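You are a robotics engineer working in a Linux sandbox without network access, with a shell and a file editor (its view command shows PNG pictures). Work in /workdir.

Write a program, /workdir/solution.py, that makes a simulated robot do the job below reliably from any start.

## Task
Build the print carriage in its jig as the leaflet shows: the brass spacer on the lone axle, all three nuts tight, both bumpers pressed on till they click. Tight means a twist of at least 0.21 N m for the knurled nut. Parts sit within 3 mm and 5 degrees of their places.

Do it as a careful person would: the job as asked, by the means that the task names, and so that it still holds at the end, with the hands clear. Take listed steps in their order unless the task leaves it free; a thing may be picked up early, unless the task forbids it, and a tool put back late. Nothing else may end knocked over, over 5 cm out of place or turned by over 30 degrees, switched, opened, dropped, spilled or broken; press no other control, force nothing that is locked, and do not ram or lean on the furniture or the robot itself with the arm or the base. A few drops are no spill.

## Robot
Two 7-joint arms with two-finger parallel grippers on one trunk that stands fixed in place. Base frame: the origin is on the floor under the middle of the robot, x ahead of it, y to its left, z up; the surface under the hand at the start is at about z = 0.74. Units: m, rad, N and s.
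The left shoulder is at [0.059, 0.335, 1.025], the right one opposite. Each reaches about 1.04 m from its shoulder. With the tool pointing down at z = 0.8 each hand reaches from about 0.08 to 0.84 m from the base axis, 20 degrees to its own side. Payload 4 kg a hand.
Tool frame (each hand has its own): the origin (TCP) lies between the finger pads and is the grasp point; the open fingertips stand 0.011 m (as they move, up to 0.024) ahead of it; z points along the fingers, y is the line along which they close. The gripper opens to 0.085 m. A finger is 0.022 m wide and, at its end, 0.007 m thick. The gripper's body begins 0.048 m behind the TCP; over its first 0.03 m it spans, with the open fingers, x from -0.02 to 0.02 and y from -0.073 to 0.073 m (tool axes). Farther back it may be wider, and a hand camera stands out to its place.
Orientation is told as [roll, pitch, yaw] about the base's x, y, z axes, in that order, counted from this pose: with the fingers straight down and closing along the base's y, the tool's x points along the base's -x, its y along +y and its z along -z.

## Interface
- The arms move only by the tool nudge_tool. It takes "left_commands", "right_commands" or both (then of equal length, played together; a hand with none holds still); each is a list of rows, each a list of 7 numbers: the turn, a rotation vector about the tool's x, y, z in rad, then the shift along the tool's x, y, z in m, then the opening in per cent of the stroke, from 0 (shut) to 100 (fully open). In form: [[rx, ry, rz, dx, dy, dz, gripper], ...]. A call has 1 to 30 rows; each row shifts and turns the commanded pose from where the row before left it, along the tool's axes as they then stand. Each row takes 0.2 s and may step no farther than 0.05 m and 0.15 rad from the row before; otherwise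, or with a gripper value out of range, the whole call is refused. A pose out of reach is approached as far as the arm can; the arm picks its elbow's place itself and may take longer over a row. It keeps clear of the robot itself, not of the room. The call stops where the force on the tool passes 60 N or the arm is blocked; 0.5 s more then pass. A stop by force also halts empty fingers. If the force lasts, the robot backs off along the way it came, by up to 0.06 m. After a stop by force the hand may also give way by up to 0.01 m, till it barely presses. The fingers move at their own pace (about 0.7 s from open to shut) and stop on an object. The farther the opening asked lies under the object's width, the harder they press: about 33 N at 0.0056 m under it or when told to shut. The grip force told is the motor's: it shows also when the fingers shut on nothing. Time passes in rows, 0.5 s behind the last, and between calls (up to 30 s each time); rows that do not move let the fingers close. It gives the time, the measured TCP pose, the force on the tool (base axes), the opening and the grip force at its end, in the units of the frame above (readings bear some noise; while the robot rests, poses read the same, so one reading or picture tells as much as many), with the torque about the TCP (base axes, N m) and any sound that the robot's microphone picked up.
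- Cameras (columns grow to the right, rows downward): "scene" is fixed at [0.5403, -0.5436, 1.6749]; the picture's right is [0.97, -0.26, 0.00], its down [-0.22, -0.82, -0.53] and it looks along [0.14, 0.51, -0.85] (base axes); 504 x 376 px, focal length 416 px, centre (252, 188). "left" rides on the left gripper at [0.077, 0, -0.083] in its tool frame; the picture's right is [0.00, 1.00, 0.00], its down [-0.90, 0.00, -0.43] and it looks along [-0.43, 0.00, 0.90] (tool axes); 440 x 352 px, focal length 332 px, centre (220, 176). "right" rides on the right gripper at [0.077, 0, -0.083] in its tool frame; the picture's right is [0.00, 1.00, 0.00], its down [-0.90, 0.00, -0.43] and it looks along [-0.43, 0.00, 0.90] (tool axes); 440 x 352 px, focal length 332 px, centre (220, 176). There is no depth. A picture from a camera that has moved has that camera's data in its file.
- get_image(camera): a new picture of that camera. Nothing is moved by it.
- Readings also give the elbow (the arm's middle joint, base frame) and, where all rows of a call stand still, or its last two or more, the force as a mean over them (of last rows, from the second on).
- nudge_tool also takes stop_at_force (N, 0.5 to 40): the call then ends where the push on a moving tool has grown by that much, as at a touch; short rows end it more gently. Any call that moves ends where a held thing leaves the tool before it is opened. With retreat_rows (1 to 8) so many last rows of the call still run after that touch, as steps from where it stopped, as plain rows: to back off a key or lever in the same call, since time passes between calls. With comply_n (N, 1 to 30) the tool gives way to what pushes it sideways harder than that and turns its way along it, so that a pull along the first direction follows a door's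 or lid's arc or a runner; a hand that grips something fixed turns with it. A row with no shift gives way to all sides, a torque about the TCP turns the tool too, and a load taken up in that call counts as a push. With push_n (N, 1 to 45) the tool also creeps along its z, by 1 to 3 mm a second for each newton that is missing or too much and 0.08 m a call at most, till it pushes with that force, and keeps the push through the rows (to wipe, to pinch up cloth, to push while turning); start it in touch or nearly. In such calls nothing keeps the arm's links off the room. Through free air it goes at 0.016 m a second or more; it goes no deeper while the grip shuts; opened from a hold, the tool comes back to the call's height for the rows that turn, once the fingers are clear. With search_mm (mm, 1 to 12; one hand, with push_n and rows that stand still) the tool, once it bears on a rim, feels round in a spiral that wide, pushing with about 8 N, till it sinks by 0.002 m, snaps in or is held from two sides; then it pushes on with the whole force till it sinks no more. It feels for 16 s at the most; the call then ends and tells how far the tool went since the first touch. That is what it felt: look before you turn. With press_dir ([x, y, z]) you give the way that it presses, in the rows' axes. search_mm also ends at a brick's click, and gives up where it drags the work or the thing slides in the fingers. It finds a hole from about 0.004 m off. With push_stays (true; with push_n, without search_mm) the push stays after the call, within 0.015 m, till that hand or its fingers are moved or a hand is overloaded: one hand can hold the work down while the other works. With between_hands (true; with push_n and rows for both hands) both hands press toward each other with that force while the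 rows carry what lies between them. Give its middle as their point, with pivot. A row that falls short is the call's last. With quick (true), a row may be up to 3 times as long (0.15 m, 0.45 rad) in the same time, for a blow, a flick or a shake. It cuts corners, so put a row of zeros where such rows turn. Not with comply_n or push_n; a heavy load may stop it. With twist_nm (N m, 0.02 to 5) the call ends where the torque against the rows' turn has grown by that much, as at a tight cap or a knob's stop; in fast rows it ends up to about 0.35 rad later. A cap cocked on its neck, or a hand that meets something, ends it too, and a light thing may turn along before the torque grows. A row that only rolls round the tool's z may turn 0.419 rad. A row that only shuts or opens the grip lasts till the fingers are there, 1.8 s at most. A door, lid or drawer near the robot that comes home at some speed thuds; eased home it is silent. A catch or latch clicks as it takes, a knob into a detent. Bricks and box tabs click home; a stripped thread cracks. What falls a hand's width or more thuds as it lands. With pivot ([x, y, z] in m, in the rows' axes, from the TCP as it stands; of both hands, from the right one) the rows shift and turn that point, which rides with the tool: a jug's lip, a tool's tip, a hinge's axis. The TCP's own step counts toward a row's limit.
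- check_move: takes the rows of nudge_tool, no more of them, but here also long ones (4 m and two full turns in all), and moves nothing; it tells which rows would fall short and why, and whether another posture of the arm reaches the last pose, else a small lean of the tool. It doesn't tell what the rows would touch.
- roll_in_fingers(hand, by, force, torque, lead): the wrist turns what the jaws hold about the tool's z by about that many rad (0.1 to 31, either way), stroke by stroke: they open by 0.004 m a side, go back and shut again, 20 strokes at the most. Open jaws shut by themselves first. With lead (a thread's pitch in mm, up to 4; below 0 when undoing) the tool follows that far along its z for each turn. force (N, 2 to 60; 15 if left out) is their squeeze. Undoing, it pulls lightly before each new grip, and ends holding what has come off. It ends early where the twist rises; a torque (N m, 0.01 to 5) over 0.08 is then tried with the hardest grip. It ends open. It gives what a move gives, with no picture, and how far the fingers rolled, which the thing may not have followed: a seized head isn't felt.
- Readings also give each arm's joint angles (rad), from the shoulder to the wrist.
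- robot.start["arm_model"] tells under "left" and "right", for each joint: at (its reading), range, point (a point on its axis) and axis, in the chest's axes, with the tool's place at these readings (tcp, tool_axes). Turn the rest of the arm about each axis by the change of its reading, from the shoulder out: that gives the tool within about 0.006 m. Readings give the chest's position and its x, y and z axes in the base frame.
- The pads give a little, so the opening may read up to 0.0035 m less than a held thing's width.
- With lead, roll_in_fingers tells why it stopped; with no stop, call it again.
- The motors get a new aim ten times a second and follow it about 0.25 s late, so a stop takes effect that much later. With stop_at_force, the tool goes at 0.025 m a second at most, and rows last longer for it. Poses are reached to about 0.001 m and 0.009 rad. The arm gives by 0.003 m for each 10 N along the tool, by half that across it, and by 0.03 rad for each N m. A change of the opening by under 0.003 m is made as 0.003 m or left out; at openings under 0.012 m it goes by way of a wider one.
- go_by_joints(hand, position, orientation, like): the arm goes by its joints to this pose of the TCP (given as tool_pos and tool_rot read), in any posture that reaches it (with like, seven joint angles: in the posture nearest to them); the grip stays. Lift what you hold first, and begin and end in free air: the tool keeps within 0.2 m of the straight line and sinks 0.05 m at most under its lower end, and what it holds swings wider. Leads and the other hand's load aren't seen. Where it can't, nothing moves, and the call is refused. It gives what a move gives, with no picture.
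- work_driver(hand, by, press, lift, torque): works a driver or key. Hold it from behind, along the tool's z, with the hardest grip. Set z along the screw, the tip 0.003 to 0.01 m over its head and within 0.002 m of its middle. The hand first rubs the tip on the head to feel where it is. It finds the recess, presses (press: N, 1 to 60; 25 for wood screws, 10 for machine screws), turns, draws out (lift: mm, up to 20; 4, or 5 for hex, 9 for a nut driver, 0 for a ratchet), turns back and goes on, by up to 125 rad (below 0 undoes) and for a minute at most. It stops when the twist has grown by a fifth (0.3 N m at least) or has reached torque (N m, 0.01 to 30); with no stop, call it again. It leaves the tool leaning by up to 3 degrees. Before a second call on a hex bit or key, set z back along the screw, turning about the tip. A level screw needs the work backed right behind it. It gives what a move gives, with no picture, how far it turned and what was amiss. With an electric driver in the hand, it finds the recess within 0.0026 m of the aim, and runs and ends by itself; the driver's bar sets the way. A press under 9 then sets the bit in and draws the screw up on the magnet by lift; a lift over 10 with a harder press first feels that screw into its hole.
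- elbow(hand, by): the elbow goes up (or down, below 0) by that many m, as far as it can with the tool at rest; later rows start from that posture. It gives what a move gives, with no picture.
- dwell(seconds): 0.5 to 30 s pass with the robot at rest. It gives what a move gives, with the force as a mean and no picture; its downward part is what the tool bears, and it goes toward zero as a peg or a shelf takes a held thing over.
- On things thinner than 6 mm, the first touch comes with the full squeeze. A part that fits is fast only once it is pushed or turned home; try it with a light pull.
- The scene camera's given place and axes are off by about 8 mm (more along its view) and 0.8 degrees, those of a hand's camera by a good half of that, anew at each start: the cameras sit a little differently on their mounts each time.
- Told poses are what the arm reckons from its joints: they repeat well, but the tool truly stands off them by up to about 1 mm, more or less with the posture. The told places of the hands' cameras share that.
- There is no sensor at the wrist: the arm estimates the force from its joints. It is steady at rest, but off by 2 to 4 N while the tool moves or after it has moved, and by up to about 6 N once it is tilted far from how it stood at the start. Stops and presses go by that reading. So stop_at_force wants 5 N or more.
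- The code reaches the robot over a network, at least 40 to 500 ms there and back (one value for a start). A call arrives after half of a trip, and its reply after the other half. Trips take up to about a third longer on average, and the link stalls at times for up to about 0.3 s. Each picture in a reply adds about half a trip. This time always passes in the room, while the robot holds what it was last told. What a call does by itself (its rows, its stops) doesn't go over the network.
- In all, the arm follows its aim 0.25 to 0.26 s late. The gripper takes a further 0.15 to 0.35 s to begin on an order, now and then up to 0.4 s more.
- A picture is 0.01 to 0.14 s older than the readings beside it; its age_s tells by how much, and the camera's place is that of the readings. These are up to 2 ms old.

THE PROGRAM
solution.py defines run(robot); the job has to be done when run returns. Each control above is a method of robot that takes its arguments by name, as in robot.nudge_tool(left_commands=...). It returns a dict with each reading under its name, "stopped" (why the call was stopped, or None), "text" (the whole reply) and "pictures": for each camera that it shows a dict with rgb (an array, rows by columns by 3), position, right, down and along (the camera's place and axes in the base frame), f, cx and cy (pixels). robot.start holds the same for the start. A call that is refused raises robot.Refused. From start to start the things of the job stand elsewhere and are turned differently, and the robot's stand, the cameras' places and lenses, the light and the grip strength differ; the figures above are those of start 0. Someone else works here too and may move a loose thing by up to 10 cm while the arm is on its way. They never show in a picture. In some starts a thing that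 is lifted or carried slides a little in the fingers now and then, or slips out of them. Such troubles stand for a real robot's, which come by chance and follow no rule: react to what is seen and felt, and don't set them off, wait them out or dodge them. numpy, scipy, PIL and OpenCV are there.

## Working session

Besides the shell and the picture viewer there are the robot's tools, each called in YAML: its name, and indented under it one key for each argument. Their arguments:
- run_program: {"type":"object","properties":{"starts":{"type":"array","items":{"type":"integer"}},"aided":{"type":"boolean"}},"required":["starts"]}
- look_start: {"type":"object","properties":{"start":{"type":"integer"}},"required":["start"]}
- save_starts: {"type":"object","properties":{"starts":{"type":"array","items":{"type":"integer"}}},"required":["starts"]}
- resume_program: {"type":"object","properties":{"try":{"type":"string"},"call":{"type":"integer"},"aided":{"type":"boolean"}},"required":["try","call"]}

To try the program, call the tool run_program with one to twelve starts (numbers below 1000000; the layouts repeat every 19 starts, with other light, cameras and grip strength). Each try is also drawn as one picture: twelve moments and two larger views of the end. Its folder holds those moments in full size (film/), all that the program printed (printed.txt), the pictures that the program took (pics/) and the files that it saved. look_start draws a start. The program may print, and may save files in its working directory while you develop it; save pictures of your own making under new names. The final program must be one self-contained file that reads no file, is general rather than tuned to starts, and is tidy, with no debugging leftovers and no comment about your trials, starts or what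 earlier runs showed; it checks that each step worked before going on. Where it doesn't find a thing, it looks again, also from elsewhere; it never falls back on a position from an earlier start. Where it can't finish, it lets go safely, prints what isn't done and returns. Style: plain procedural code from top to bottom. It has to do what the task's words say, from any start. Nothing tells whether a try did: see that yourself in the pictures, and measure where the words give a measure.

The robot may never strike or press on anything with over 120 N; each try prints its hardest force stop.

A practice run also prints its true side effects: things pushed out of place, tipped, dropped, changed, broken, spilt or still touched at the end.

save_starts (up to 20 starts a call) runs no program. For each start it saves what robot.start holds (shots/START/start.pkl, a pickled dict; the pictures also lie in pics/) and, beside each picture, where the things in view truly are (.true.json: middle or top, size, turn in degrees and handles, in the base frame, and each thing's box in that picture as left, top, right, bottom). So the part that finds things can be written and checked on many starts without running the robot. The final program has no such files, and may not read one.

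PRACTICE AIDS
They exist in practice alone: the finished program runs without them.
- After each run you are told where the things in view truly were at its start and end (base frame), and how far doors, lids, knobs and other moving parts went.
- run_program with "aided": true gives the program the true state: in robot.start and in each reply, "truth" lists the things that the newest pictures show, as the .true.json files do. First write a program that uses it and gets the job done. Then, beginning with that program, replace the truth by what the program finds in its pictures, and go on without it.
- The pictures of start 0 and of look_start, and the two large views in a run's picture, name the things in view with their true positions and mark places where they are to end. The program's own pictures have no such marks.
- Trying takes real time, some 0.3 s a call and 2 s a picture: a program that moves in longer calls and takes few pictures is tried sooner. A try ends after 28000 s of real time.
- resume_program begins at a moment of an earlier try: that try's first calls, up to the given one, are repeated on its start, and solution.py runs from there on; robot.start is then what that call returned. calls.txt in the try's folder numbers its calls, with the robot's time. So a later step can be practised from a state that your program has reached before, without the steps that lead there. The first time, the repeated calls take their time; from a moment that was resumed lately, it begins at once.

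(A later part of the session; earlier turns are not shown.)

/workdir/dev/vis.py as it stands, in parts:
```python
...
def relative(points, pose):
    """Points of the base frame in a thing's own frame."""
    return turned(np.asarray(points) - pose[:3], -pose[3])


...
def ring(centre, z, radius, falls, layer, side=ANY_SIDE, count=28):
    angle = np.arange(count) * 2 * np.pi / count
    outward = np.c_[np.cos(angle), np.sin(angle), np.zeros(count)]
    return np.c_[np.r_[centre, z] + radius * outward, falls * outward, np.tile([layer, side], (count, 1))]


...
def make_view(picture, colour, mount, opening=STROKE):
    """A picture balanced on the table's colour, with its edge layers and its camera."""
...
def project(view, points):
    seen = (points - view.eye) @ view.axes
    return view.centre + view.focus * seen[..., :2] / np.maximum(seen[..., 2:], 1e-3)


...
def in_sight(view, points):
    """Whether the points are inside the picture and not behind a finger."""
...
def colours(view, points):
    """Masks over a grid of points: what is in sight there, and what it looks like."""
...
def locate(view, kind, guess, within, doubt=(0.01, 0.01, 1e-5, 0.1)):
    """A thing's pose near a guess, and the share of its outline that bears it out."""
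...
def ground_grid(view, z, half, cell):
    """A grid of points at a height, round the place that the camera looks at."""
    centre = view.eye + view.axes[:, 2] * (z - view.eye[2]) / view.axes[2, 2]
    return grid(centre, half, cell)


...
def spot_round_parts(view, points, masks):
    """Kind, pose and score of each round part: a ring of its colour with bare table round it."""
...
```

```bash
cd /workdir && cat > dev/t_v2.py <<'E'
import sys,pickle,time; sys.path.insert(0,'dev')
from vis import *
np.set_printoptions(suppress=True,linewidth=200)
NAME={'round wheel spacer':'round spacer','hex wheel spacer':'brass spacer','guide wheel':'wheel','knurled nut':'nut','end bumper':'bumper','wheel yoke':'yoke'}
CAL=pickle.load(open('dev/cal.pkl','rb'))
good={};bad=[];miss=[];tiles=[]
for (r,h),(col,m,pl) in CAL.items():
    D=pickle.load(open(f'runs/{r}/log.pkl','rb')); T=[(NAME[t['name']],np.array(t['centre']),t['yaw']) for t in D['truth'] if t['name'] in NAME]
    for i,l in enumerate([l for l in D['log'] if l['hand']==h]):
        v=make_view(l['pic'],col,m); pts=ground_grid(v,.755,.35,.001); M=colours(v,pts)
        F=spot_round_parts(v,pts,M); hit=set()
        for k,p,own,bare in F:
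            q,sh=locate(v,k,p,.004)
            d=[np.hypot(*(c[:2]-p[:2])) for _,c,_ in T]; j=int(np.argmin(d))
            if d[j]<.008 and T[j][0]==k: good.setdefault(k,[]).append((own,bare,sh,d[j]*1000,np.hypot(*(T[j][1][:2]-q[:2]))*1000)); hit.add(j)
            else: bad.append((r,h,i,k,T[j][0],round(d[j]*1000),round(float(own),2),round(float(bare),2),round(sh,2),(relative(p[:3],pl)[:2]*1000).round().tolist()))
        for j,(k,c,_) in enumerate(T):
            if j not in hit and k!='yoke' and in_sight(v,ring(c[:2],c[2],.025,1,0)[:,:3]).all():
                miss.append((r,h,i,k)); u=project(v,c).astype(int); tiles.append(cv2.resize(np.pad(v.rgb,((30,30),(30,30),(0,0)))[u[1]:u[1]+60,u[0]:u[0]+60].clip(0,255).astype(np.uint8),None,fx=3,fy=3))
for k,g in good.items(): print(k,len(g),'\n',np.percentile(g,[0,10,50,90,100],axis=0).round(2).T)
print(len(bad)); [print(b) for b in bad if b[8]>.3 or b[5]<10]; print(miss)
if tiles:
    while len(tiles)%10: tiles.append(tiles[0]*0)
    cv2.imwrite('dev/a.png',np.vstack([np.hstack(tiles[k:k+10]) for k in range(0,len(tiles),10)])[:,:,::-1])
E
time python dev/t_v2.py
```

```text
brass spacer 66 
 [[0.78 0.99 1.   1.   1.  ]
 [0.63 1.   1.   1.   1.  ]
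 [0.72 0.91 1.   1.   1.  ]
 [0.08 0.95 2.21 4.98 6.62]
 [0.22 0.34 1.43 2.44 3.01]]
round spacer 43 
 [[0.67 0.98 1.   1.   1.  ]
 [0.62 0.79 1.   1.   1.  ]
 [0.62 0.86 0.96 1.   1.  ]
 [0.11 0.48 1.65 3.44 4.49]
 [0.45 0.66 1.4  2.54 4.14]]
wheel 63 
 [[0.62 0.73 0.98 1.   1.  ]
 [0.45 0.62 0.85 1.   1.  ]
 [0.38 0.7  0.93 1.   1.  ]
 [0.28 0.66 1.49 3.45 6.26]
 [0.16 0.52 0.97 2.2  3.11]]
bumper 302 
 [[0.79 1.   1.   1.   1.  ]
 [0.49 0.82 1.   1.   1.  ]
 [0.69 0.96 1.   1.   1.  ]
 [0.22 0.76 1.95 3.94 7.79]
 [0.2  0.5  0.94 2.28 3.91]]
nut 112 
 [[0.64 0.99 1.   1.   1.  ]
 [0.53 0.81 1.   1.   1.  ]
 [0.45 0.77 0.96 1.   1.  ]
 [0.1  0.71 1.6  3.85 4.63]
 [0.05 0.33 1.11 2.34 4.25]]
1079
('010_start0', 'left', 1, 'round spacer', 'wheel', 13, 0.78, 0.45, np.float64(0.48), [-152.0, 193.0])
('010_start0', 'left', 1, 'round spacer', 'nut', 2, 1.0, 0.63, np.float64(0.61), [-106.0, 35.0])
('010_start0', 'left', 1, 'round spacer', 'bumper', 98, 0.98, 0.5, np.float64(0.32), [-74.0, -119.0])
('010_start0', 'left', 1, 'nut', 'wheel', 6, 0.8, 0.46, np.float64(0.62), [-167.0, 200.0])
('010_start0', 'left', 1, 'nut', 'wheel', 5, 0.81, 0.46, np.float64(0.57), [-164.0, 189.0])
('010_start0', 'left', 1, 'nut', 'bumper', 90, 0.87, 0.52, np.float64(0.39), [-77.0, -111.0])
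('010_start0', 'left', 2, 'round spacer', 'nut', 1, 1.0, 0.86, np.float64(0.59), [-106.0, 37.0])
('010_start0', 'left', 2, 'round spacer', 'wheel', 59, 0.99, 0.48, np.float64(0.39), [62.0, 122.0])
('010_start0', 'left', 2, 'round spacer', 'nut', 77, 0.64, 0.59, np.float64(0.36), [79.0, 64.0])
('010_start0', 'left', 2, 'round spacer', 'nut', 4, 1.0, 0.67, np.float64(0.61), [130.0, 2.0])
('010_start0', 'left', 2, 'round spacer', 'nut', 5, 1.0, 0.67, np.float64(0.61), [131.0, 1.0])
('010_start0', 'left', 2, 'round spacer', 'nut', 5, 1.0, 0.67, np.float64(0.61), [131.0, 2.0])
('010_start0', 'left', 2, 'round spacer', 'nut', 6, 1.0, 0.67, np.float64(0.61), [132.0, 1.0])
('010_start0', 'left', 2, 'round spacer', 'nut', 6, 1.0, 0.67, np.float64(0.61), [132.0, 2.0])
('010_start0', 'left', 2, 'round spacer', 'nut', 7, 1.0, 0.67, np.float64(0.61), [133.0, 2.0])
('010_start0', 'left', 2, 'nut', 'bumper', 99, 0.95, 0.51, np.float64(0.55), [-67.0, -115.0])
('010_start0', 'left', 2, 'nut', 'nut', 89, 0.96, 0.54, np.float64(0.36), [-68.0, 117.0])
('010_start0', 'left', 2, 'nut', 'wheel', 68, 0.93, 0.47, np.float64(0.41), [51.0, 119.0])
('010_start0', 'left', 2, 'nut', 'wheel', 67, 0.93, 0.47, np.float64(0.41), [52.0, 119.0])
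('010_start0', 'left', 3, 'round spacer', 'wheel', 80, 0.66, 0.46, np.float64(0.32), [66.0, 95.0])
('010_start0', 'left', 3, 'round spacer', 'wheel', 14, 0.78, 0.45, np.float64(0.46), [111.0, 160.0])
('010_start0', 'left', 3, 'round spacer', 'wheel', 13, 0.8, 0.45, np.float64(0.46), [119.0, 297.0])
('010_start0', 'left', 3, 'nut', 'nut', 102, 0.78, 0.66, np.float64(0.36), [-67.0, 131.0])
('010_start0', 'left', 3, 'nut', 'wheel', 56, 0.81, 0.69, np.float64(0.39), [57.0, 130.0])
('010_start0', 'left', 3, 'nut', 'wheel', 15, 0.66, 0.45, np.float64(0.38), [93.0, 288.0])
('010_start0', 'left', 3, 'nut', 'wheel', 3, 0.85, 0.45, np.float64(0.57), [99.0, 165.0])
('010_start0', 'left', 3, 'nut', 'wheel', 5, 0.85, 0.45, np.float64(0.62), [109.0, 285.0])
('010_start0', 'left', 3, 'nut', 'wheel', 101, 1.0, 0.5, np.float64(0.46), [190.0, 230.0])
('010_start0', 'left', 5, 'round spacer', 'nut', 4, 0.69, 0.59, np.float64(0.51), [-103.0, 37.0])
('010_start0', 'left', 5, 'round spacer', 'nut', 3, 1.0, 0.72, np.float64(0.62), [129.0, 2.0])
('010_start0', 'left', 5, 'round spacer', 'nut', 4, 1.0, 0.72, np.float64(0.64), [130.0, 2.0])
('010_start0', 'left', 5, 'round spacer', 'nut', 3, 1.0, 0.72, np.float64(0.64), [130.0, 4.0])
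('010_start0', 'left', 5, 'round spacer', 'nut', 5, 1.0, 0.72, np.float64(0.64), [131.0, 4.0])
('010_start0', 'left', 5, 'nut', 'bumper', 100, 0.99, 0.51, np.float64(0.46), [-65.0, -114.0])
('010_start0', 'left', 5, 'nut', 'nut', 88, 0.97, 0.5, np.float64(0.38), [-66.0, 115.0])
('010_start0', 'left', 5, 'nut', 'wheel', 68, 0.98, 0.49, np.float64(0.45), [56.0, 115.0])
('010_start0', 'left', 6, 'round spacer', 'nut', 3, 1.0, 0.7, np.float64(0.55), [129.0, 2.0])
('010_start0', 'left', 6, 'round spacer', 'nut', 5, 1.0, 0.7, np.float64(0.55), [130.0, 1.0])
('010_start0', 'left', 6, 'round spacer', 'nut', 4, 1.0, 0.7, np.float64(0.55), [130.0, 2.0])
('010_start0', 'left', 6, 'round spacer', 'nut', 6, 1.0, 0.7, np.float64(0.62), [131.0, 1.0])
('010_start0', 'left', 6, 'round spacer', 'nut', 5, 1.0, 0.7, np.float64(0.62), [131.0, 2.0])
('010_start0', 'left', 6, 'round spacer', 'nut', 6, 1.0, 0.7, np.float64(0.62), [132.0, 2.0])
('010_start0', 'left', 6, 'nut', 'wheel', 67, 0.8, 0.47, np.float64(0.38), [51.0, 121.0])
('010_start0', 'left', 7, 'round spacer', 'nut', 4, 1.0, 0.74, np.float64(0.54), [-110.0, 39.0])
('010_start0', 'left', 7, 'round spacer', 'nut', 4, 1.0, 0.74, np.float64(0.54), [-110.0, 40.0])
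('010_start0', 'left', 7, 'round spacer', 'nut', 2, 1.0, 0.74, np.float64(0.5), [-109.0, 38.0])
('010_start0', 'left', 7, 'round spacer', 'nut', 3, 1.0, 0.74, np.float64(0.54), [-109.0, 39.0])
('010_start0', 'left', 7, 'round spacer', 'nut', 4, 1.0, 0.74, np.float64(0.54), [-109.0, 40.0])
('010_start0', 'left', 7, 'round spacer', 'nut', 2, 1.0, 0.74, np.float64(0.54), [-108.0, 39.0])
('010_start0', 'left', 7, 'round spacer', 'wheel', 61, 0.98, 0.5, np.float64(0.32), [65.0, 118.0])
('010_start0', 'left', 7, 'round spacer', 'nut', 1, 1.0, 0.65, np.float64(0.57), [128.0, 4.0])
('010_start0', 'left', 7, 'round spacer', 'nut', 2, 1.0, 0.65, np.float64(0.57), [128.0, 5.0])
('010_start0', 'left', 7, 'round spacer', 'nut', 2, 1.0, 0.65, np.float64(0.57), [129.0, 4.0])
('010_start0', 'left', 7, 'round spacer', 'nut', 3, 1.0, 0.65, np.float64(0.57), [129.0, 5.0])
('010_start0', 'left', 7, 'round spacer', 'nut', 3, 1.0, 0.65, np.float64(0.57), [130.0, 4.0])
('010_start0', 'left', 7, 'round spacer', 'nut', 4, 1.0, 0.65, np.float64(0.59), [130.0, 5.0])
('010_start0', 'left', 8, 'round spacer', 'nut', 5, 1.0, 0.68, np.float64(0.43), [-112.0, 39.0])
('010_start0', 'left', 8, 'round spacer', 'nut', 4, 1.0, 0.68, np.float64(0.43), [-111.0, 38.0])
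('010_start0', 'left', 8, 'round spacer', 'nut', 4, 1.0, 0.68, np.float64(0.43), [-111.0, 39.0])
('010_start0', 'left', 8, 'round spacer', 'nut', 3, 1.0, 0.68, np.float64(0.43), [-110.0, 38.0])
('010_start0', 'left', 8, 'round spacer', 'nut', 3, 1.0, 0.68, np.float64(0.43), [-110.0, 39.0])
('010_start0', 'left', 8, 'bumper', 'bumper', 10, 0.77, 0.56, np.float64(0.57), [-124.0, -38.0])
('010_start0', 'left', 8, 'nut', 'bumper', 106, 1.0, 0.47, np.float64(0.43), [-57.0, -114.0])
('010_start0', 'left', 8, 'nut', 'wheel', 66, 0.95, 0.45, np.float64(0.34), [64.0, 112.0])
('010_start0', 'left', 8, 'nut', 'wheel', 66, 0.95, 0.45, np.float64(0.34), [65.0, 111.0])
('010_start0', 'right', 2, 'round spacer', 'nut', 2, 1.0, 0.78, np.float64(0.55), [-106.0, 38.0])
('010_start0', 'right', 2, 'round spacer', 'nut', 1, 1.0, 0.78, np.float64(0.55), [-106.0, 39.0])
('010_start0', 'right', 2, 'round spacer', 'nut', 2, 1.0, 0.78, np.float64(0.55), [-105.0, 39.0])
('010_start0', 'right', 2, 'round spacer', 'wheel', 60, 0.99, 0.46, np.float64(0.39), [62.0, 121.0])
('010_start0', 'right', 2, 'round spacer', 'nut', 139, 0.99, 0.47, np.float64(0.32), [63.0, -121.0])
('010_start0', 'right', 2, 'round spacer', 'nut', 86, 0.7, 0.54, np.float64(0.38), [79.0, 75.0])
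('010_start0', 'right', 2, 'round spacer', 'wheel', 12, 0.75, 0.46, np.float64(0.38), [110.0, 174.0])
('010_start0', 'right', 2, 'round spacer', 'nut', 1, 1.0, 0.58, np.float64(0.45), [127.0, 3.0])
('010_start0', 'right', 2, 'round spacer', 'nut', 10, 1.0, 0.59, np.float64(0.38), [135.0, 6.0])
('010_start0', 'right', 2, 'wheel', 'wheel', 8, 0.77, 0.48, np.float64(0.36), [104.0, 285.0])
('010_start0', 'right', 2, 'nut', 'nut', 86, 0.98, 0.5, np.float64(0.52), [-67.0, 116.0])
('010_start0', 'right', 2, 'nut', 'bumper', 102, 1.0, 0.49, np.float64(0.52), [-67.0, -115.0])
('010_start0', 'right', 2, 'nut', 'wheel', 68, 0.99, 0.46, np.float64(0.39), [55.0, 116.0])
('010_start0', 'right', 2, 'nut', 'nut', 140, 0.95, 0.46, np.float64(0.43), [53.0, -117.0])
('010_start0', 'right', 2, 'nut', 'nut', 90, 0.64, 0.56, np.float64(0.39), [74.0, 77.0])
('010_start0', 'right', 2, 'nut', 'wheel', 4, 1.0, 0.47, np.float64(0.62), [97.0, 166.0])
('010_start0', 'right', 3, 'brass spacer', 'yoke', 73, 1.0, 0.68, np.float64(0.31), [-97.0, -299.0])
('010_start0', 'right', 3, 'brass spacer', 'yoke', 39, 1.0, 0.7, np.float64(0.35), [1.0, -300.0])
('010_start0', 'right', 3, 'round spacer', 'nut', 1, 1.0, 0.6, np.float64(0.43), [233.0, -270.0])
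('010_start0', 'right', 3, 'round spacer', 'nut', 2, 1.0, 0.6, np.float64(0.43), [233.0, -269.0])
('010_start0', 'right', 3, 'round spacer', 'nut', 9, 1.0, 0.6, np.float64(0.39), [242.0, -269.0])
('010_start0', 'right', 3, 'round spacer', 'nut', 9, 1.0, 0.6, np.float64(0.39), [242.0, -268.0])
('010_start0', 'right', 5, 'round spacer', 'nut', 1, 1.0, 0.84, np.float64(0.45), [-107.0, 39.0])
('010_start0', 'right', 5, 'round spacer', 'nut', 139, 0.99, 0.46, np.float64(0.36), [63.0, -121.0])
('010_start0', 'right', 5, 'round spacer', 'nut', 0, 1.0, 0.61, np.float64(0.5), [126.0, 3.0])
('010_start0', 'right', 5, 'round spacer', 'nut', 6, 1.0, 0.61, np.float64(0.5), [132.0, 4.0])
('010_start0', 'right', 5, 'round spacer', 'nut', 7, 1.0, 0.61, np.float64(0.5), [133.0, 4.0])
('010_start0', 'right', 5, 'round spacer', 'nut', 8, 1.0, 0.61, np.float64(0.5), [133.0, 5.0])
('010_start0', 'right', 5, 'round spacer', 'nut', 8, 1.0, 0.61, np.float64(0.48), [134.0, 4.0])
('010_start0', 'right', 5, 'round spacer', 'nut', 9, 1.0, 0.61, np.float64(0.48), [134.0, 5.0])
('010_start0', 'right', 5, 'nut', 'nut', 86, 1.0, 0.53, np.float64(0.48), [-66.0, 114.0])
('010_start0', 'right', 5, 'nut', 'bumper', 103, 1.0, 0.5, np.float64(0.43), [-65.0, -114.0])
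('010_start0', 'right', 5, 'nut', 'nut', 136, 1.0, 0.49, np.float64(0.39), [57.0, -115.0])
('010_start0', 'right', 6, 'round spacer', 'nut', 7, 1.0, 0.62, np.float64(0.54), [133.0, 5.0])
('010_start0', 'right', 7, 'round spacer', 'nut', 4, 1.0, 0.84, np.float64(0.46), [-109.0, 36.0])
('010_start0', 'right', 7, 'round spacer', 'nut', 135, 0.99, 0.51, np.float64(0.32), [65.0, -117.0])
('010_start0', 'right', 7, 'round spacer', 'nut', 2, 1.0, 0.71, np.float64(0.54), [128.0, 2.0])
('010_start0', 'right', 7, 'round spacer', 'nut', 3, 1.0, 0.71, np.float64(0.54), [129.0, 2.0])
('010_start0', 'right', 7, 'round spacer', 'nut', 3, 1.0, 0.71, np.float64(0.54), [129.0, 3.0])
('010_start0', 'right', 7, 'round spacer', 'nut', 4, 1.0, 0.71, np.float64(0.54), [130.0, 1.0])
('010_start0', 'right', 7, 'round spacer', 'nut', 4, 1.0, 0.71, np.float64(0.54), [130.0, 2.0])
('010_start0', 'right', 7, 'round spacer', 'nut', 4, 1.0, 0.71, np.float64(0.54), [130.0, 3.0])
('010_start0', 'right', 7, 'round spacer', 'nut', 5, 1.0, 0.71, np.float64(0.54), [131.0, 2.0])
('010_start0', 'right', 7, 'nut', 'nut', 131, 0.97, 0.52, np.float64(0.41), [59.0, -110.0])
('010_start0', 'right', 8, 'round spacer', 'nut', 2, 1.0, 0.67, np.float64(0.59), [-108.0, 37.0])
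('010_start7', 'left', 1, 'round spacer', 'nut', 5, 1.0, 0.73, np.float64(0.62), [-157.0, -18.0])
('010_start7', 'left', 1, 'round spacer', 'nut', 4, 1.0, 0.73, np.float64(0.62), [-157.0, -17.0])
('010_start7', 'left', 1, 'round spacer', 'nut', 6, 1.0, 0.73, np.float64(0.62), [-156.0, -19.0])
('010_start7', 'left', 1, 'round spacer', 'nut', 6, 1.0, 0.73, np.float64(0.62), [-156.0, -18.0])
('010_start7', 'left', 1, 'round spacer', 'nut', 7, 1.0, 0.73, np.float64(0.62), [-155.0, -19.0])
('010_start7', 'left', 1, 'round spacer', 'wheel', 13, 0.71, 0.45, np.float64(0.52), [-137.0, 70.0])
('010_start7', 'left', 1, 'round spacer', 'wheel', 15, 0.78, 0.45, np.float64(0.48), [-119.0, 85.0])
('010_start7', 'left', 1, 'round spacer', 'wheel', 77, 0.99, 0.48, np.float64(0.34), [-70.0, 126.0])
('010_start7', 'left', 1, 'round spacer', 'wheel', 213, 0.65, 0.51, np.float64(0.36), [87.0, 33.0])
('010_start7', 'left', 1, 'nut', 'round spacer', 2, 0.6, 1.0, np.float64(0.39), [-167.0, 185.0])
('010_start7', 'left', 1, 'nut', 'wheel', 11, 0.69, 0.46, np.float64(0.55), [-141.0, 91.0])
('010_start7', 'left', 1, 'nut', 'wheel', 3, 0.92, 0.46, np.float64(0.57), [-131.0, 81.0])
('010_start7', 'left', 1, 'nut', 'wheel', 76, 0.96, 0.55, np.float64(0.46), [-71.0, 125.0])
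('010_start7', 'left', 1, 'nut', 'wheel', 95, 0.71, 0.45, np.float64(0.34), [-54.0, 132.0])
('010_start7', 'left', 1, 'nut', 'wheel', 113, 0.96, 0.52, np.float64(0.38), [51.0, 126.0])
('010_start7', 'left', 2, 'round spacer', 'nut', 14, 1.0, 0.61, np.float64(0.43), [211.0, -179.0])
('010_start7', 'left', 2, 'nut', 'wheel', 123, 1.0, 0.51, np.float64(0.38), [60.0, 120.0])
('010_start7', 'left', 2, 'nut', 'nut', 136, 0.92, 0.45, np.float64(0.44), [61.0, -113.0])
('010_start7', 'left', 3, 'nut', 'wheel', 10, 0.67, 0.46, np.float64(0.33), [15.0, 231.0])
('010_start7', 'left', 5, 'round spacer', 'nut', 7, 1.0, 0.6, np.float64(0.55), [-32.0, -208.0])
('010_start7', 'left', 5, 'nut', 'wheel', 78, 0.99, 0.51, np.float64(0.48), [-66.0, -113.0])
('010_start7', 'left', 5, 'nut', 'wheel', 124, 1.0, 0.49, np.float64(0.34), [57.0, 116.0])
('010_start7', 'left', 5, 'nut', 'nut', 161, 0.6, 0.46, np.float64(0.38), [69.0, -77.0])
('010_start7', 'left', 7, 'nut', 'wheel', 131, 0.94, 0.51, np.float64(0.34), [58.0, 110.0])
('010_start7', 'right', 0, 'brass spacer', 'yoke', 72, 1.0, 0.56, np.float64(0.37), [-77.0, -399.0])
('010_start7', 'right', 0, 'brass spacer', 'yoke', 73, 1.0, 0.56, np.float64(0.37), [-76.0, -400.0])
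('010_start7', 'right', 0, 'brass spacer', 'yoke', 71, 1.0, 0.6, np.float64(0.33), [11.0, -310.0])
('010_start7', 'right', 0, 'round spacer', 'nut', 4, 1.0, 0.61, np.float64(0.54), [-33.0, -207.0])
('010_start7', 'right', 0, 'nut', 'wheel', 5, 0.78, 0.48, np.float64(0.54), [-131.0, -145.0])
('010_start7', 'right', 0, 'nut', 'wheel', 66, 0.66, 0.52, np.float64(0.44), [-71.0, -134.0])
('010_start7', 'right', 1, 'round spacer', 'nut', 1, 1.0, 0.71, np.float64(0.61), [-160.0, -17.0])
('010_start7', 'right', 1, 'round spacer', 'nut', 2, 1.0, 0.71, np.float64(0.61), [-159.0, -17.0])
('010_start7', 'right', 1, 'round spacer', 'nut', 3, 1.0, 0.71, np.float64(0.61), [-159.0, -16.0])
('010_start7', 'right', 1, 'round spacer', 'nut', 3, 1.0, 0.71, np.float64(0.61), [-158.0, -17.0])
('010_start7', 'right', 1, 'round spacer', 'nut', 4, 1.0, 0.71, np.float64(0.61), [-158.0, -16.0])
('010_start7', 'right', 1, 'round spacer', 'wheel', 14, 0.8, 0.46, np.float64(0.45), [-124.0, 88.0])
('010_start7', 'right', 1, 'round spacer', 'wheel', 15, 0.79, 0.45, np.float64(0.52), [-122.0, 76.0])
('010_start7', 'right', 1, 'round spacer', 'wheel', 124, 0.94, 0.46, np.float64(0.38), [59.0, 120.0])
('010_start7', 'right', 1, 'round spacer', 'wheel', 124, 0.94, 0.46, np.float64(0.38), [60.0, 120.0])
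< truncated lines 181-471 >
...float64(0.38), [-73.0, 257.0])
('010_start48', 'left', 0, 'nut', 'wheel', 10, 0.77, 0.46, np.float64(0.52), [-182.0, 249.0])
('010_start48', 'left', 0, 'nut', 'wheel', 3, 0.94, 0.46, np.float64(0.55), [-174.0, 241.0])
('010_start48', 'left', 0, 'nut', 'wheel', 1, 0.99, 0.45, np.float64(0.61), [-112.0, 386.0])
('010_start48', 'left', 1, 'nut', 'bumper', 88, 0.91, 0.54, np.float64(0.34), [-76.0, -112.0])
('010_start48', 'left', 2, 'round spacer', 'nut', 4, 1.0, 0.73, np.float64(0.55), [-112.0, -220.0])
('010_start48', 'left', 2, 'round spacer', 'nut', 3, 1.0, 0.73, np.float64(0.55), [-112.0, -219.0])
('010_start48', 'left', 2, 'round spacer', 'nut', 5, 1.0, 0.73, np.float64(0.55), [-111.0, -221.0])
('010_start48', 'left', 2, 'round spacer', 'nut', 4, 1.0, 0.73, np.float64(0.55), [-111.0, -220.0])
('010_start48', 'left', 2, 'round spacer', 'nut', 3, 1.0, 0.73, np.float64(0.55), [-111.0, -219.0])
('010_start48', 'left', 2, 'round spacer', 'round spacer', 58, 0.99, 0.48, np.float64(0.34), [63.0, 121.0])
('010_start48', 'left', 2, 'nut', 'bumper', 95, 1.0, 0.52, np.float64(0.54), [-68.0, -116.0])
('010_start48', 'left', 2, 'nut', 'brass spacer', 125, 0.99, 0.52, np.float64(0.48), [-67.0, 115.0])
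('010_start48', 'left', 2, 'nut', 'bumper', 145, 1.0, 0.48, np.float64(0.41), [57.0, -115.0])
('010_start48', 'left', 3, 'nut', 'round spacer', 2, 0.62, 1.0, np.float64(0.38), [5.0, 254.0])
('010_start48', 'left', 3, 'nut', 'round spacer', 2, 0.62, 1.0, np.float64(0.38), [5.0, 255.0])
('010_start48', 'left', 3, 'nut', 'round spacer', 2, 0.62, 1.0, np.float64(0.38), [6.0, 254.0])
('010_start48', 'left', 3, 'nut', 'round spacer', 1, 0.62, 1.0, np.float64(0.38), [6.0, 255.0])
('010_start48', 'left', 3, 'nut', 'round spacer', 4, 0.66, 1.0, np.float64(0.5), [103.0, 158.0])
('010_start48', 'left', 3, 'nut', 'round spacer', 4, 0.66, 1.0, np.float64(0.5), [103.0, 159.0])
('010_start48', 'left', 3, 'nut', 'round spacer', 3, 0.66, 1.0, np.float64(0.5), [104.0, 158.0])
('010_start48', 'left', 3, 'nut', 'round spacer', 3, 0.66, 1.0, np.float64(0.5), [104.0, 159.0])
('010_start48', 'left', 5, 'round spacer', 'bumper', 137, 0.99, 0.48, np.float64(0.34), [63.0, -121.0])
('010_start48', 'left', 5, 'round spacer', 'round spacer', 57, 0.99, 0.49, np.float64(0.32), [63.0, 121.0])
('010_start48', 'left', 5, 'bumper', 'bumper', 9, 0.88, 0.49, np.float64(1.0), [182.0, -203.0])
('010_start48', 'left', 5, 'nut', 'bumper', 95, 1.0, 0.52, np.float64(0.46), [-66.0, -115.0])
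('010_start48', 'left', 5, 'nut', 'brass spacer', 127, 0.99, 0.54, np.float64(0.43), [-65.0, 115.0])
('010_start48', 'left', 5, 'nut', 'bumper', 145, 1.0, 0.49, np.float64(0.55), [56.0, -115.0])
('010_start48', 'left', 5, 'nut', 'bumper', 169, 0.61, 0.45, np.float64(0.38), [68.0, -69.0])
('010_start48', 'left', 5, 'nut', 'bumper', 62, 0.94, 0.45, np.float64(0.37), [206.0, -147.0])
('010_start48', 'left', 6, 'nut', 'round spacer', 103, 0.6, 0.47, np.float64(0.38), [67.0, 63.0])
('010_start48', 'left', 7, 'nut', 'round spacer', 11, 0.7, 1.0, np.float64(0.41), [102.0, 148.0])
('010_start48', 'left', 8, 'nut', 'brass spacer', 129, 0.72, 0.45, np.float64(0.32), [-63.0, 111.0])
('010_start48', 'left', 8, 'nut', 'bumper', 102, 1.0, 0.5, np.float64(0.43), [-57.0, -116.0])
('010_start48', 'right', 0, 'round spacer', 'nut', 2, 1.0, 0.74, np.float64(0.66), [-120.0, -287.0])
('010_start48', 'right', 0, 'round spacer', 'nut', 3, 1.0, 0.74, np.float64(0.66), [-119.0, -287.0])
('010_start48', 'right', 0, 'round spacer', 'nut', 3, 1.0, 0.74, np.float64(0.66), [-119.0, -286.0])
('010_start48', 'right', 0, 'round spacer', 'nut', 4, 1.0, 0.74, np.float64(0.66), [-118.0, -286.0])
('010_start48', 'right', 0, 'round spacer', 'nut', 2, 1.0, 0.77, np.float64(0.61), [-104.0, -340.0])
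('010_start48', 'right', 0, 'round spacer', 'nut', 3, 1.0, 0.77, np.float64(0.61), [-103.0, -340.0])
('010_start48', 'right', 0, 'round spacer', 'nut', 3, 1.0, 0.77, np.float64(0.61), [-103.0, -339.0])
('010_start48', 'right', 0, 'round spacer', 'nut', 4, 1.0, 0.77, np.float64(0.61), [-102.0, -339.0])
('010_start48', 'right', 1, 'round spacer', 'nut', 2, 1.0, 0.7, np.float64(0.66), [-110.0, -217.0])
('010_start48', 'right', 1, 'round spacer', 'nut', 4, 1.0, 0.7, np.float64(0.66), [-109.0, -218.0])
('010_start48', 'right', 1, 'round spacer', 'nut', 3, 1.0, 0.7, np.float64(0.66), [-109.0, -217.0])
('010_start48', 'right', 1, 'round spacer', 'nut', 5, 1.0, 0.7, np.float64(0.64), [-108.0, -218.0])
('010_start48', 'right', 1, 'round spacer', 'nut', 4, 1.0, 0.7, np.float64(0.64), [-108.0, -217.0])
('010_start48', 'right', 1, 'round spacer', 'bumper', 140, 0.99, 0.5, np.float64(0.39), [58.0, -123.0])
('010_start48', 'right', 1, 'nut', 'bumper', 94, 0.99, 0.54, np.float64(0.34), [-77.0, -121.0])
('010_start48', 'right', 1, 'nut', 'brass spacer', 116, 0.85, 0.53, np.float64(0.39), [-75.0, 111.0])
('010_start48', 'right', 2, 'round spacer', 'round spacer', 59, 0.99, 0.46, np.float64(0.36), [63.0, 119.0])
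('010_start48', 'right', 2, 'nut', 'brass spacer', 124, 0.99, 0.53, np.float64(0.52), [-67.0, 114.0])
('010_start48', 'right', 2, 'nut', 'bumper', 96, 1.0, 0.5, np.float64(0.38), [-67.0, -117.0])
('010_start48', 'right', 2, 'nut', 'round spacer', 68, 0.99, 0.48, np.float64(0.34), [56.0, 113.0])
('010_start48', 'right', 2, 'nut', 'bumper', 146, 1.0, 0.47, np.float64(0.41), [56.0, -116.0])
('010_start48', 'right', 2, 'nut', 'round spacer', 10, 0.65, 0.95, np.float64(0.45), [101.0, 151.0])
('010_start48', 'right', 3, 'brass spacer', 'yoke', 39, 1.0, 0.67, np.float64(0.33), [6.0, -390.0])
('010_start48', 'right', 4, 'bumper', 'yoke', 358, 0.89, 0.45, np.float64(0.48), [316.0, -575.0])
('010_start48', 'right', 5, 'round spacer', 'round spacer', 58, 0.99, 0.48, np.float64(0.34), [62.0, 121.0])
('010_start48', 'right', 5, 'round spacer', 'round spacer', 83, 0.65, 0.46, np.float64(0.43), [73.0, 81.0])
('010_start48', 'right', 5, 'nut', 'brass spacer', 125, 0.98, 0.53, np.float64(0.41), [-66.0, 114.0])
('010_start48', 'right', 5, 'nut', 'round spacer', 67, 0.99, 0.49, np.float64(0.43), [56.0, 115.0])
('010_start48', 'right', 5, 'nut', 'bumper', 146, 1.0, 0.48, np.float64(0.38), [57.0, -114.0])
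('010_start48', 'right', 5, 'nut', 'round spacer', 10, 0.68, 0.84, np.float64(0.42), [101.0, 150.0])
('010_start48', 'right', 6, 'nut', 'bumper', 147, 0.98, 0.45, np.float64(0.41), [55.0, -116.0])
('010_start48', 'right', 7, 'nut', 'bumper', 148, 0.93, 0.51, np.float64(0.39), [59.0, -109.0])
('010_start48', 'right', 8, 'nut', 'bumper', 100, 0.92, 0.47, np.float64(0.34), [-56.0, -113.0])
('010_start48', 'right', 8, 'nut', 'bumper', 142, 0.95, 0.49, np.float64(0.32), [64.0, -112.0])
('009_start16', 'left', 0, 'round spacer', 'wheel', 12, 0.82, 0.45, np.float64(0.54), [48.0, 248.0])
('009_start16', 'left', 0, 'nut', 'round spacer', 93, 0.79, 0.63, np.float64(0.36), [-72.0, 126.0])
('009_start16', 'left', 0, 'nut', 'wheel', 4, 0.9, 0.47, np.float64(0.61), [38.0, 240.0])
('009_start16', 'left', 0, 'nut', 'wheel', 3, 0.9, 0.47, np.float64(0.66), [38.0, 241.0])
('009_start16', 'left', 1, 'round spacer', 'nut', 4, 1.0, 0.75, np.float64(0.7), [-84.0, -185.0])
('009_start16', 'left', 1, 'round spacer', 'nut', 3, 1.0, 0.75, np.float64(0.7), [-84.0, -184.0])
('009_start16', 'left', 1, 'round spacer', 'nut', 5, 1.0, 0.75, np.float64(0.7), [-83.0, -186.0])
('009_start16', 'left', 1, 'round spacer', 'nut', 4, 1.0, 0.75, np.float64(0.7), [-83.0, -185.0])
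('009_start16', 'left', 1, 'round spacer', 'nut', 5, 1.0, 0.75, np.float64(0.7), [-82.0, -186.0])
('009_start16', 'left', 1, 'round spacer', 'nut', 61, 1.0, 0.5, np.float64(0.32), [-71.0, -121.0])
('009_start16', 'left', 1, 'round spacer', 'nut', 90, 0.99, 0.49, np.float64(0.43), [61.0, -122.0])
('009_start16', 'left', 1, 'round spacer', 'round spacer', 118, 0.6, 0.46, np.float64(0.32), [80.0, -75.0])
('009_start16', 'left', 1, 'round spacer', 'nut', 4, 1.0, 0.63, np.float64(0.46), [114.0, -200.0])
('009_start16', 'left', 1, 'nut', 'wheel', 3, 0.61, 0.46, np.float64(0.48), [-166.0, -39.0])
('009_start16', 'left', 1, 'nut', 'round spacer', 104, 0.66, 0.45, np.float64(0.38), [-75.0, 110.0])
('009_start16', 'left', 1, 'nut', 'nut', 65, 0.97, 0.52, np.float64(0.48), [-71.0, -117.0])
('009_start16', 'left', 1, 'nut', 'nut', 99, 0.99, 0.45, np.float64(0.48), [53.0, -117.0])
('009_start16', 'left', 1, 'nut', 'round spacer', 117, 0.94, 0.46, np.float64(0.45), [177.0, -81.0])
('009_start16', 'left', 2, 'round spacer', 'nut', 2, 1.0, 0.8, np.float64(0.7), [113.0, -198.0])
('009_start16', 'left', 2, 'round spacer', 'nut', 2, 1.0, 0.8, np.float64(0.68), [114.0, -198.0])
('009_start16', 'left', 2, 'round spacer', 'nut', 1, 1.0, 0.8, np.float64(0.68), [114.0, -197.0])
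('009_start16', 'left', 2, 'round spacer', 'nut', 3, 1.0, 0.8, np.float64(0.68), [115.0, -198.0])
('009_start16', 'left', 2, 'nut', 'nut', 92, 1.0, 0.52, np.float64(0.32), [61.0, -119.0])
('009_start16', 'left', 2, 'nut', 'round spacer', 7, 0.61, 1.0, np.float64(0.38), [132.0, 24.0])
('009_start16', 'left', 2, 'nut', 'round spacer', 129, 1.0, 0.5, np.float64(0.32), [189.0, -88.0])
('009_start16', 'left', 3, 'round spacer', 'nut', 1, 1.0, 0.82, np.float64(0.61), [129.0, 100.0])
('009_start16', 'left', 3, 'round spacer', 'nut', 1, 1.0, 0.82, np.float64(0.61), [130.0, 100.0])
('009_start16', 'left', 4, 'nut', 'wheel', 232, 1.0, 0.49, np.float64(0.41), [263.0, 299.0])
('009_start16', 'left', 5, 'round spacer', 'nut', 91, 0.99, 0.47, np.float64(0.32), [62.0, -121.0])
('009_start16', 'left', 5, 'round spacer', 'nut', 71, 0.99, 0.47, np.float64(0.32), [63.0, 120.0])
('009_start16', 'left', 5, 'nut', 'nut', 69, 1.0, 0.5, np.float64(0.41), [-65.0, -115.0])
('009_start16', 'left', 5, 'nut', 'round spacer', 107, 0.99, 0.5, np.float64(0.41), [-65.0, 114.0])
('009_start16', 'left', 5, 'nut', 'nut', 99, 1.0, 0.5, np.float64(0.52), [56.0, -115.0])
('009_start16', 'left', 5, 'nut', 'nut', 75, 0.98, 0.49, np.float64(0.41), [57.0, 115.0])
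('009_start16', 'left', 5, 'nut', 'round spacer', 121, 1.0, 0.5, np.float64(0.41), [183.0, -82.0])
('009_start16', 'left', 6, 'round spacer', 'nut', 6, 1.0, 0.52, np.float64(0.41), [136.0, 98.0])
('009_start16', 'left', 6, 'round spacer', 'nut', 7, 1.0, 0.52, np.float64(0.41), [137.0, 98.0])
('009_start16', 'left', 6, 'nut', 'round spacer', 106, 0.88, 0.45, np.float64(0.32), [-61.0, 118.0])
('009_start16', 'left', 6, 'nut', 'round spacer', 10, 0.6, 1.0, np.float64(0.34), [127.0, 27.0])
('009_start16', 'left', 6, 'nut', 'round spacer', 9, 0.6, 1.0, np.float64(0.34), [128.0, 27.0])
('009_start16', 'left', 7, 'nut', 'round spacer', 113, 0.83, 0.46, np.float64(0.34), [-60.0, 110.0])
('009_start16', 'left', 7, 'nut', 'nut', 71, 0.87, 0.52, np.float64(0.36), [60.0, 109.0])
('009_start16', 'left', 7, 'nut', 'round spacer', 10, 0.68, 1.0, np.float64(0.36), [130.0, 22.0])
('009_start16', 'left', 8, 'round spacer', 'wheel', 16, 0.78, 0.45, np.float64(0.46), [-183.0, -30.0])
('009_start16', 'left', 8, 'nut', 'wheel', 8, 0.81, 0.46, np.float64(0.55), [-169.0, -29.0])
('009_start16', 'left', 8, 'nut', 'nut', 72, 1.0, 0.48, np.float64(0.43), [-57.0, -114.0])
('009_start16', 'right', 1, 'round spacer', 'nut', 1, 1.0, 0.76, np.float64(0.73), [-84.0, -181.0])
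('009_start16', 'right', 1, 'round spacer', 'nut', 2, 1.0, 0.76, np.float64(0.73), [-84.0, -179.0])
('009_start16', 'right', 1, 'round spacer', 'nut', 3, 1.0, 0.76, np.float64(0.73), [-83.0, -179.0])
('009_start16', 'right', 1, 'round spacer', 'round spacer', 71, 0.66, 0.48, np.float64(0.32), [82.0, -17.0])
('009_start16', 'right', 1, 'round spacer', 'nut', 9, 1.0, 0.61, np.float64(0.61), [120.0, -193.0])
('009_start16', 'right', 1, 'nut', 'nut', 56, 1.0, 0.54, np.float64(0.45), [-72.0, -126.0])
('009_start16', 'right', 1, 'nut', 'nut', 92, 1.0, 0.52, np.float64(0.41), [52.0, -127.0])
('009_start16', 'right', 2, 'round spacer', 'nut', 68, 0.96, 0.52, np.float64(0.41), [65.0, 117.0])
('009_start16', 'right', 2, 'round spacer', 'nut', 1, 1.0, 0.81, np.float64(0.64), [113.0, -198.0])
('009_start16', 'right', 2, 'round spacer', 'nut', 1, 1.0, 0.81, np.float64(0.64), [113.0, -197.0])
('009_start16', 'right', 2, 'round spacer', 'nut', 131, 1.0, 0.49, np.float64(0.34), [190.0, -92.0])
('009_start16', 'right', 2, 'nut', 'nut', 71, 0.83, 0.49, np.float64(0.36), [61.0, 110.0])
('009_start16', 'right', 2, 'nut', 'round spacer', 7, 0.63, 1.0, np.float64(0.45), [133.0, 22.0])
('009_start16', 'right', 5, 'round spacer', 'nut', 6, 1.0, 0.64, np.float64(0.55), [135.0, 103.0])
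('009_start16', 'right', 5, 'nut', 'round spacer', 107, 0.98, 0.52, np.float64(0.5), [-66.0, 112.0])
('009_start16', 'right', 5, 'nut', 'nut', 77, 0.95, 0.5, np.float64(0.41), [56.0, 114.0])
('009_start16', 'right', 5, 'nut', 'nut', 98, 1.0, 0.49, np.float64(0.32), [57.0, -116.0])
('009_start16', 'right', 5, 'nut', 'round spacer', 9, 0.67, 1.0, np.float64(0.43), [129.0, 24.0])
('009_start16', 'right', 6, 'round spacer', 'nut', 3, 1.0, 0.65, np.float64(0.54), [133.0, 102.0])
('009_start16', 'right', 6, 'nut', 'round spacer', 10, 0.6, 1.0, np.float64(0.45), [129.0, 22.0])
('009_start16', 'right', 7, 'round spacer', 'nut', 92, 0.99, 0.49, np.float64(0.38), [64.0, -118.0])
('009_start16', 'right', 7, 'nut', 'nut', 76, 0.7, 0.46, np.float64(0.34), [-69.0, -106.0])
('009_start16', 'right', 7, 'nut', 'nut', 102, 0.95, 0.51, np.float64(0.39), [59.0, -110.0])
('009_start16', 'right', 7, 'nut', 'round spacer', 122, 0.8, 0.5, np.float64(0.48), [183.0, -84.0])
('009_start16', 'right', 8, 'round spacer', 'wheel', 14, 0.72, 0.46, np.float64(0.46), [-178.0, -47.0])
('009_start16', 'right', 8, 'round spacer', 'nut', 9, 1.0, 0.65, np.float64(0.66), [-90.0, -188.0])
('009_start16', 'right', 8, 'round spacer', 'nut', 9, 1.0, 0.65, np.float64(0.66), [-90.0, -187.0])
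('009_start16', 'right', 8, 'round spacer', 'nut', 9, 1.0, 0.65, np.float64(0.66), [-89.0, -188.0])
('009_start16', 'right', 8, 'round spacer', 'nut', 8, 1.0, 0.65, np.float64(0.66), [-89.0, -187.0])
('009_start16', 'right', 8, 'round spacer', 'nut', 7, 1.0, 0.65, np.float64(0.66), [-89.0, -186.0])
('009_start16', 'right', 8, 'round spacer', 'nut', 7, 1.0, 0.65, np.float64(0.66), [-88.0, -187.0])
('009_start16', 'right', 8, 'round spacer', 'nut', 6, 1.0, 0.65, np.float64(0.66), [-88.0, -186.0])
('009_start16', 'right', 8, 'round spacer', 'nut', 66, 0.99, 0.46, np.float64(0.41), [-63.0, -118.0])
('009_start16', 'right', 8, 'nut', 'wheel', 6, 0.71, 0.47, np.float64(0.57), [-167.0, -42.0])
('009_start16', 'right', 8, 'nut', 'nut', 72, 0.88, 0.54, np.float64(0.38), [-58.0, -114.0])
('009_start16', 'right', 8, 'nut', 'nut', 98, 0.96, 0.53, np.float64(0.32), [64.0, -112.0])
[('010_start0', 'right', 1, 'nut'), ('010_start0', 'right', 1, 'bumper'), ('010_start0', 'right', 1, 'bumper'), ('010_start12', 'right', 1, 'wheel'), ('010_start21', 'left', 0, 'wheel'), ('010_start28', 'left', 1, 'brass spacer'), ('010_start28', 'left', 1, 'bumper')]
real	0m55.473s
user	0m54.667s
sys	0m1.324s
```

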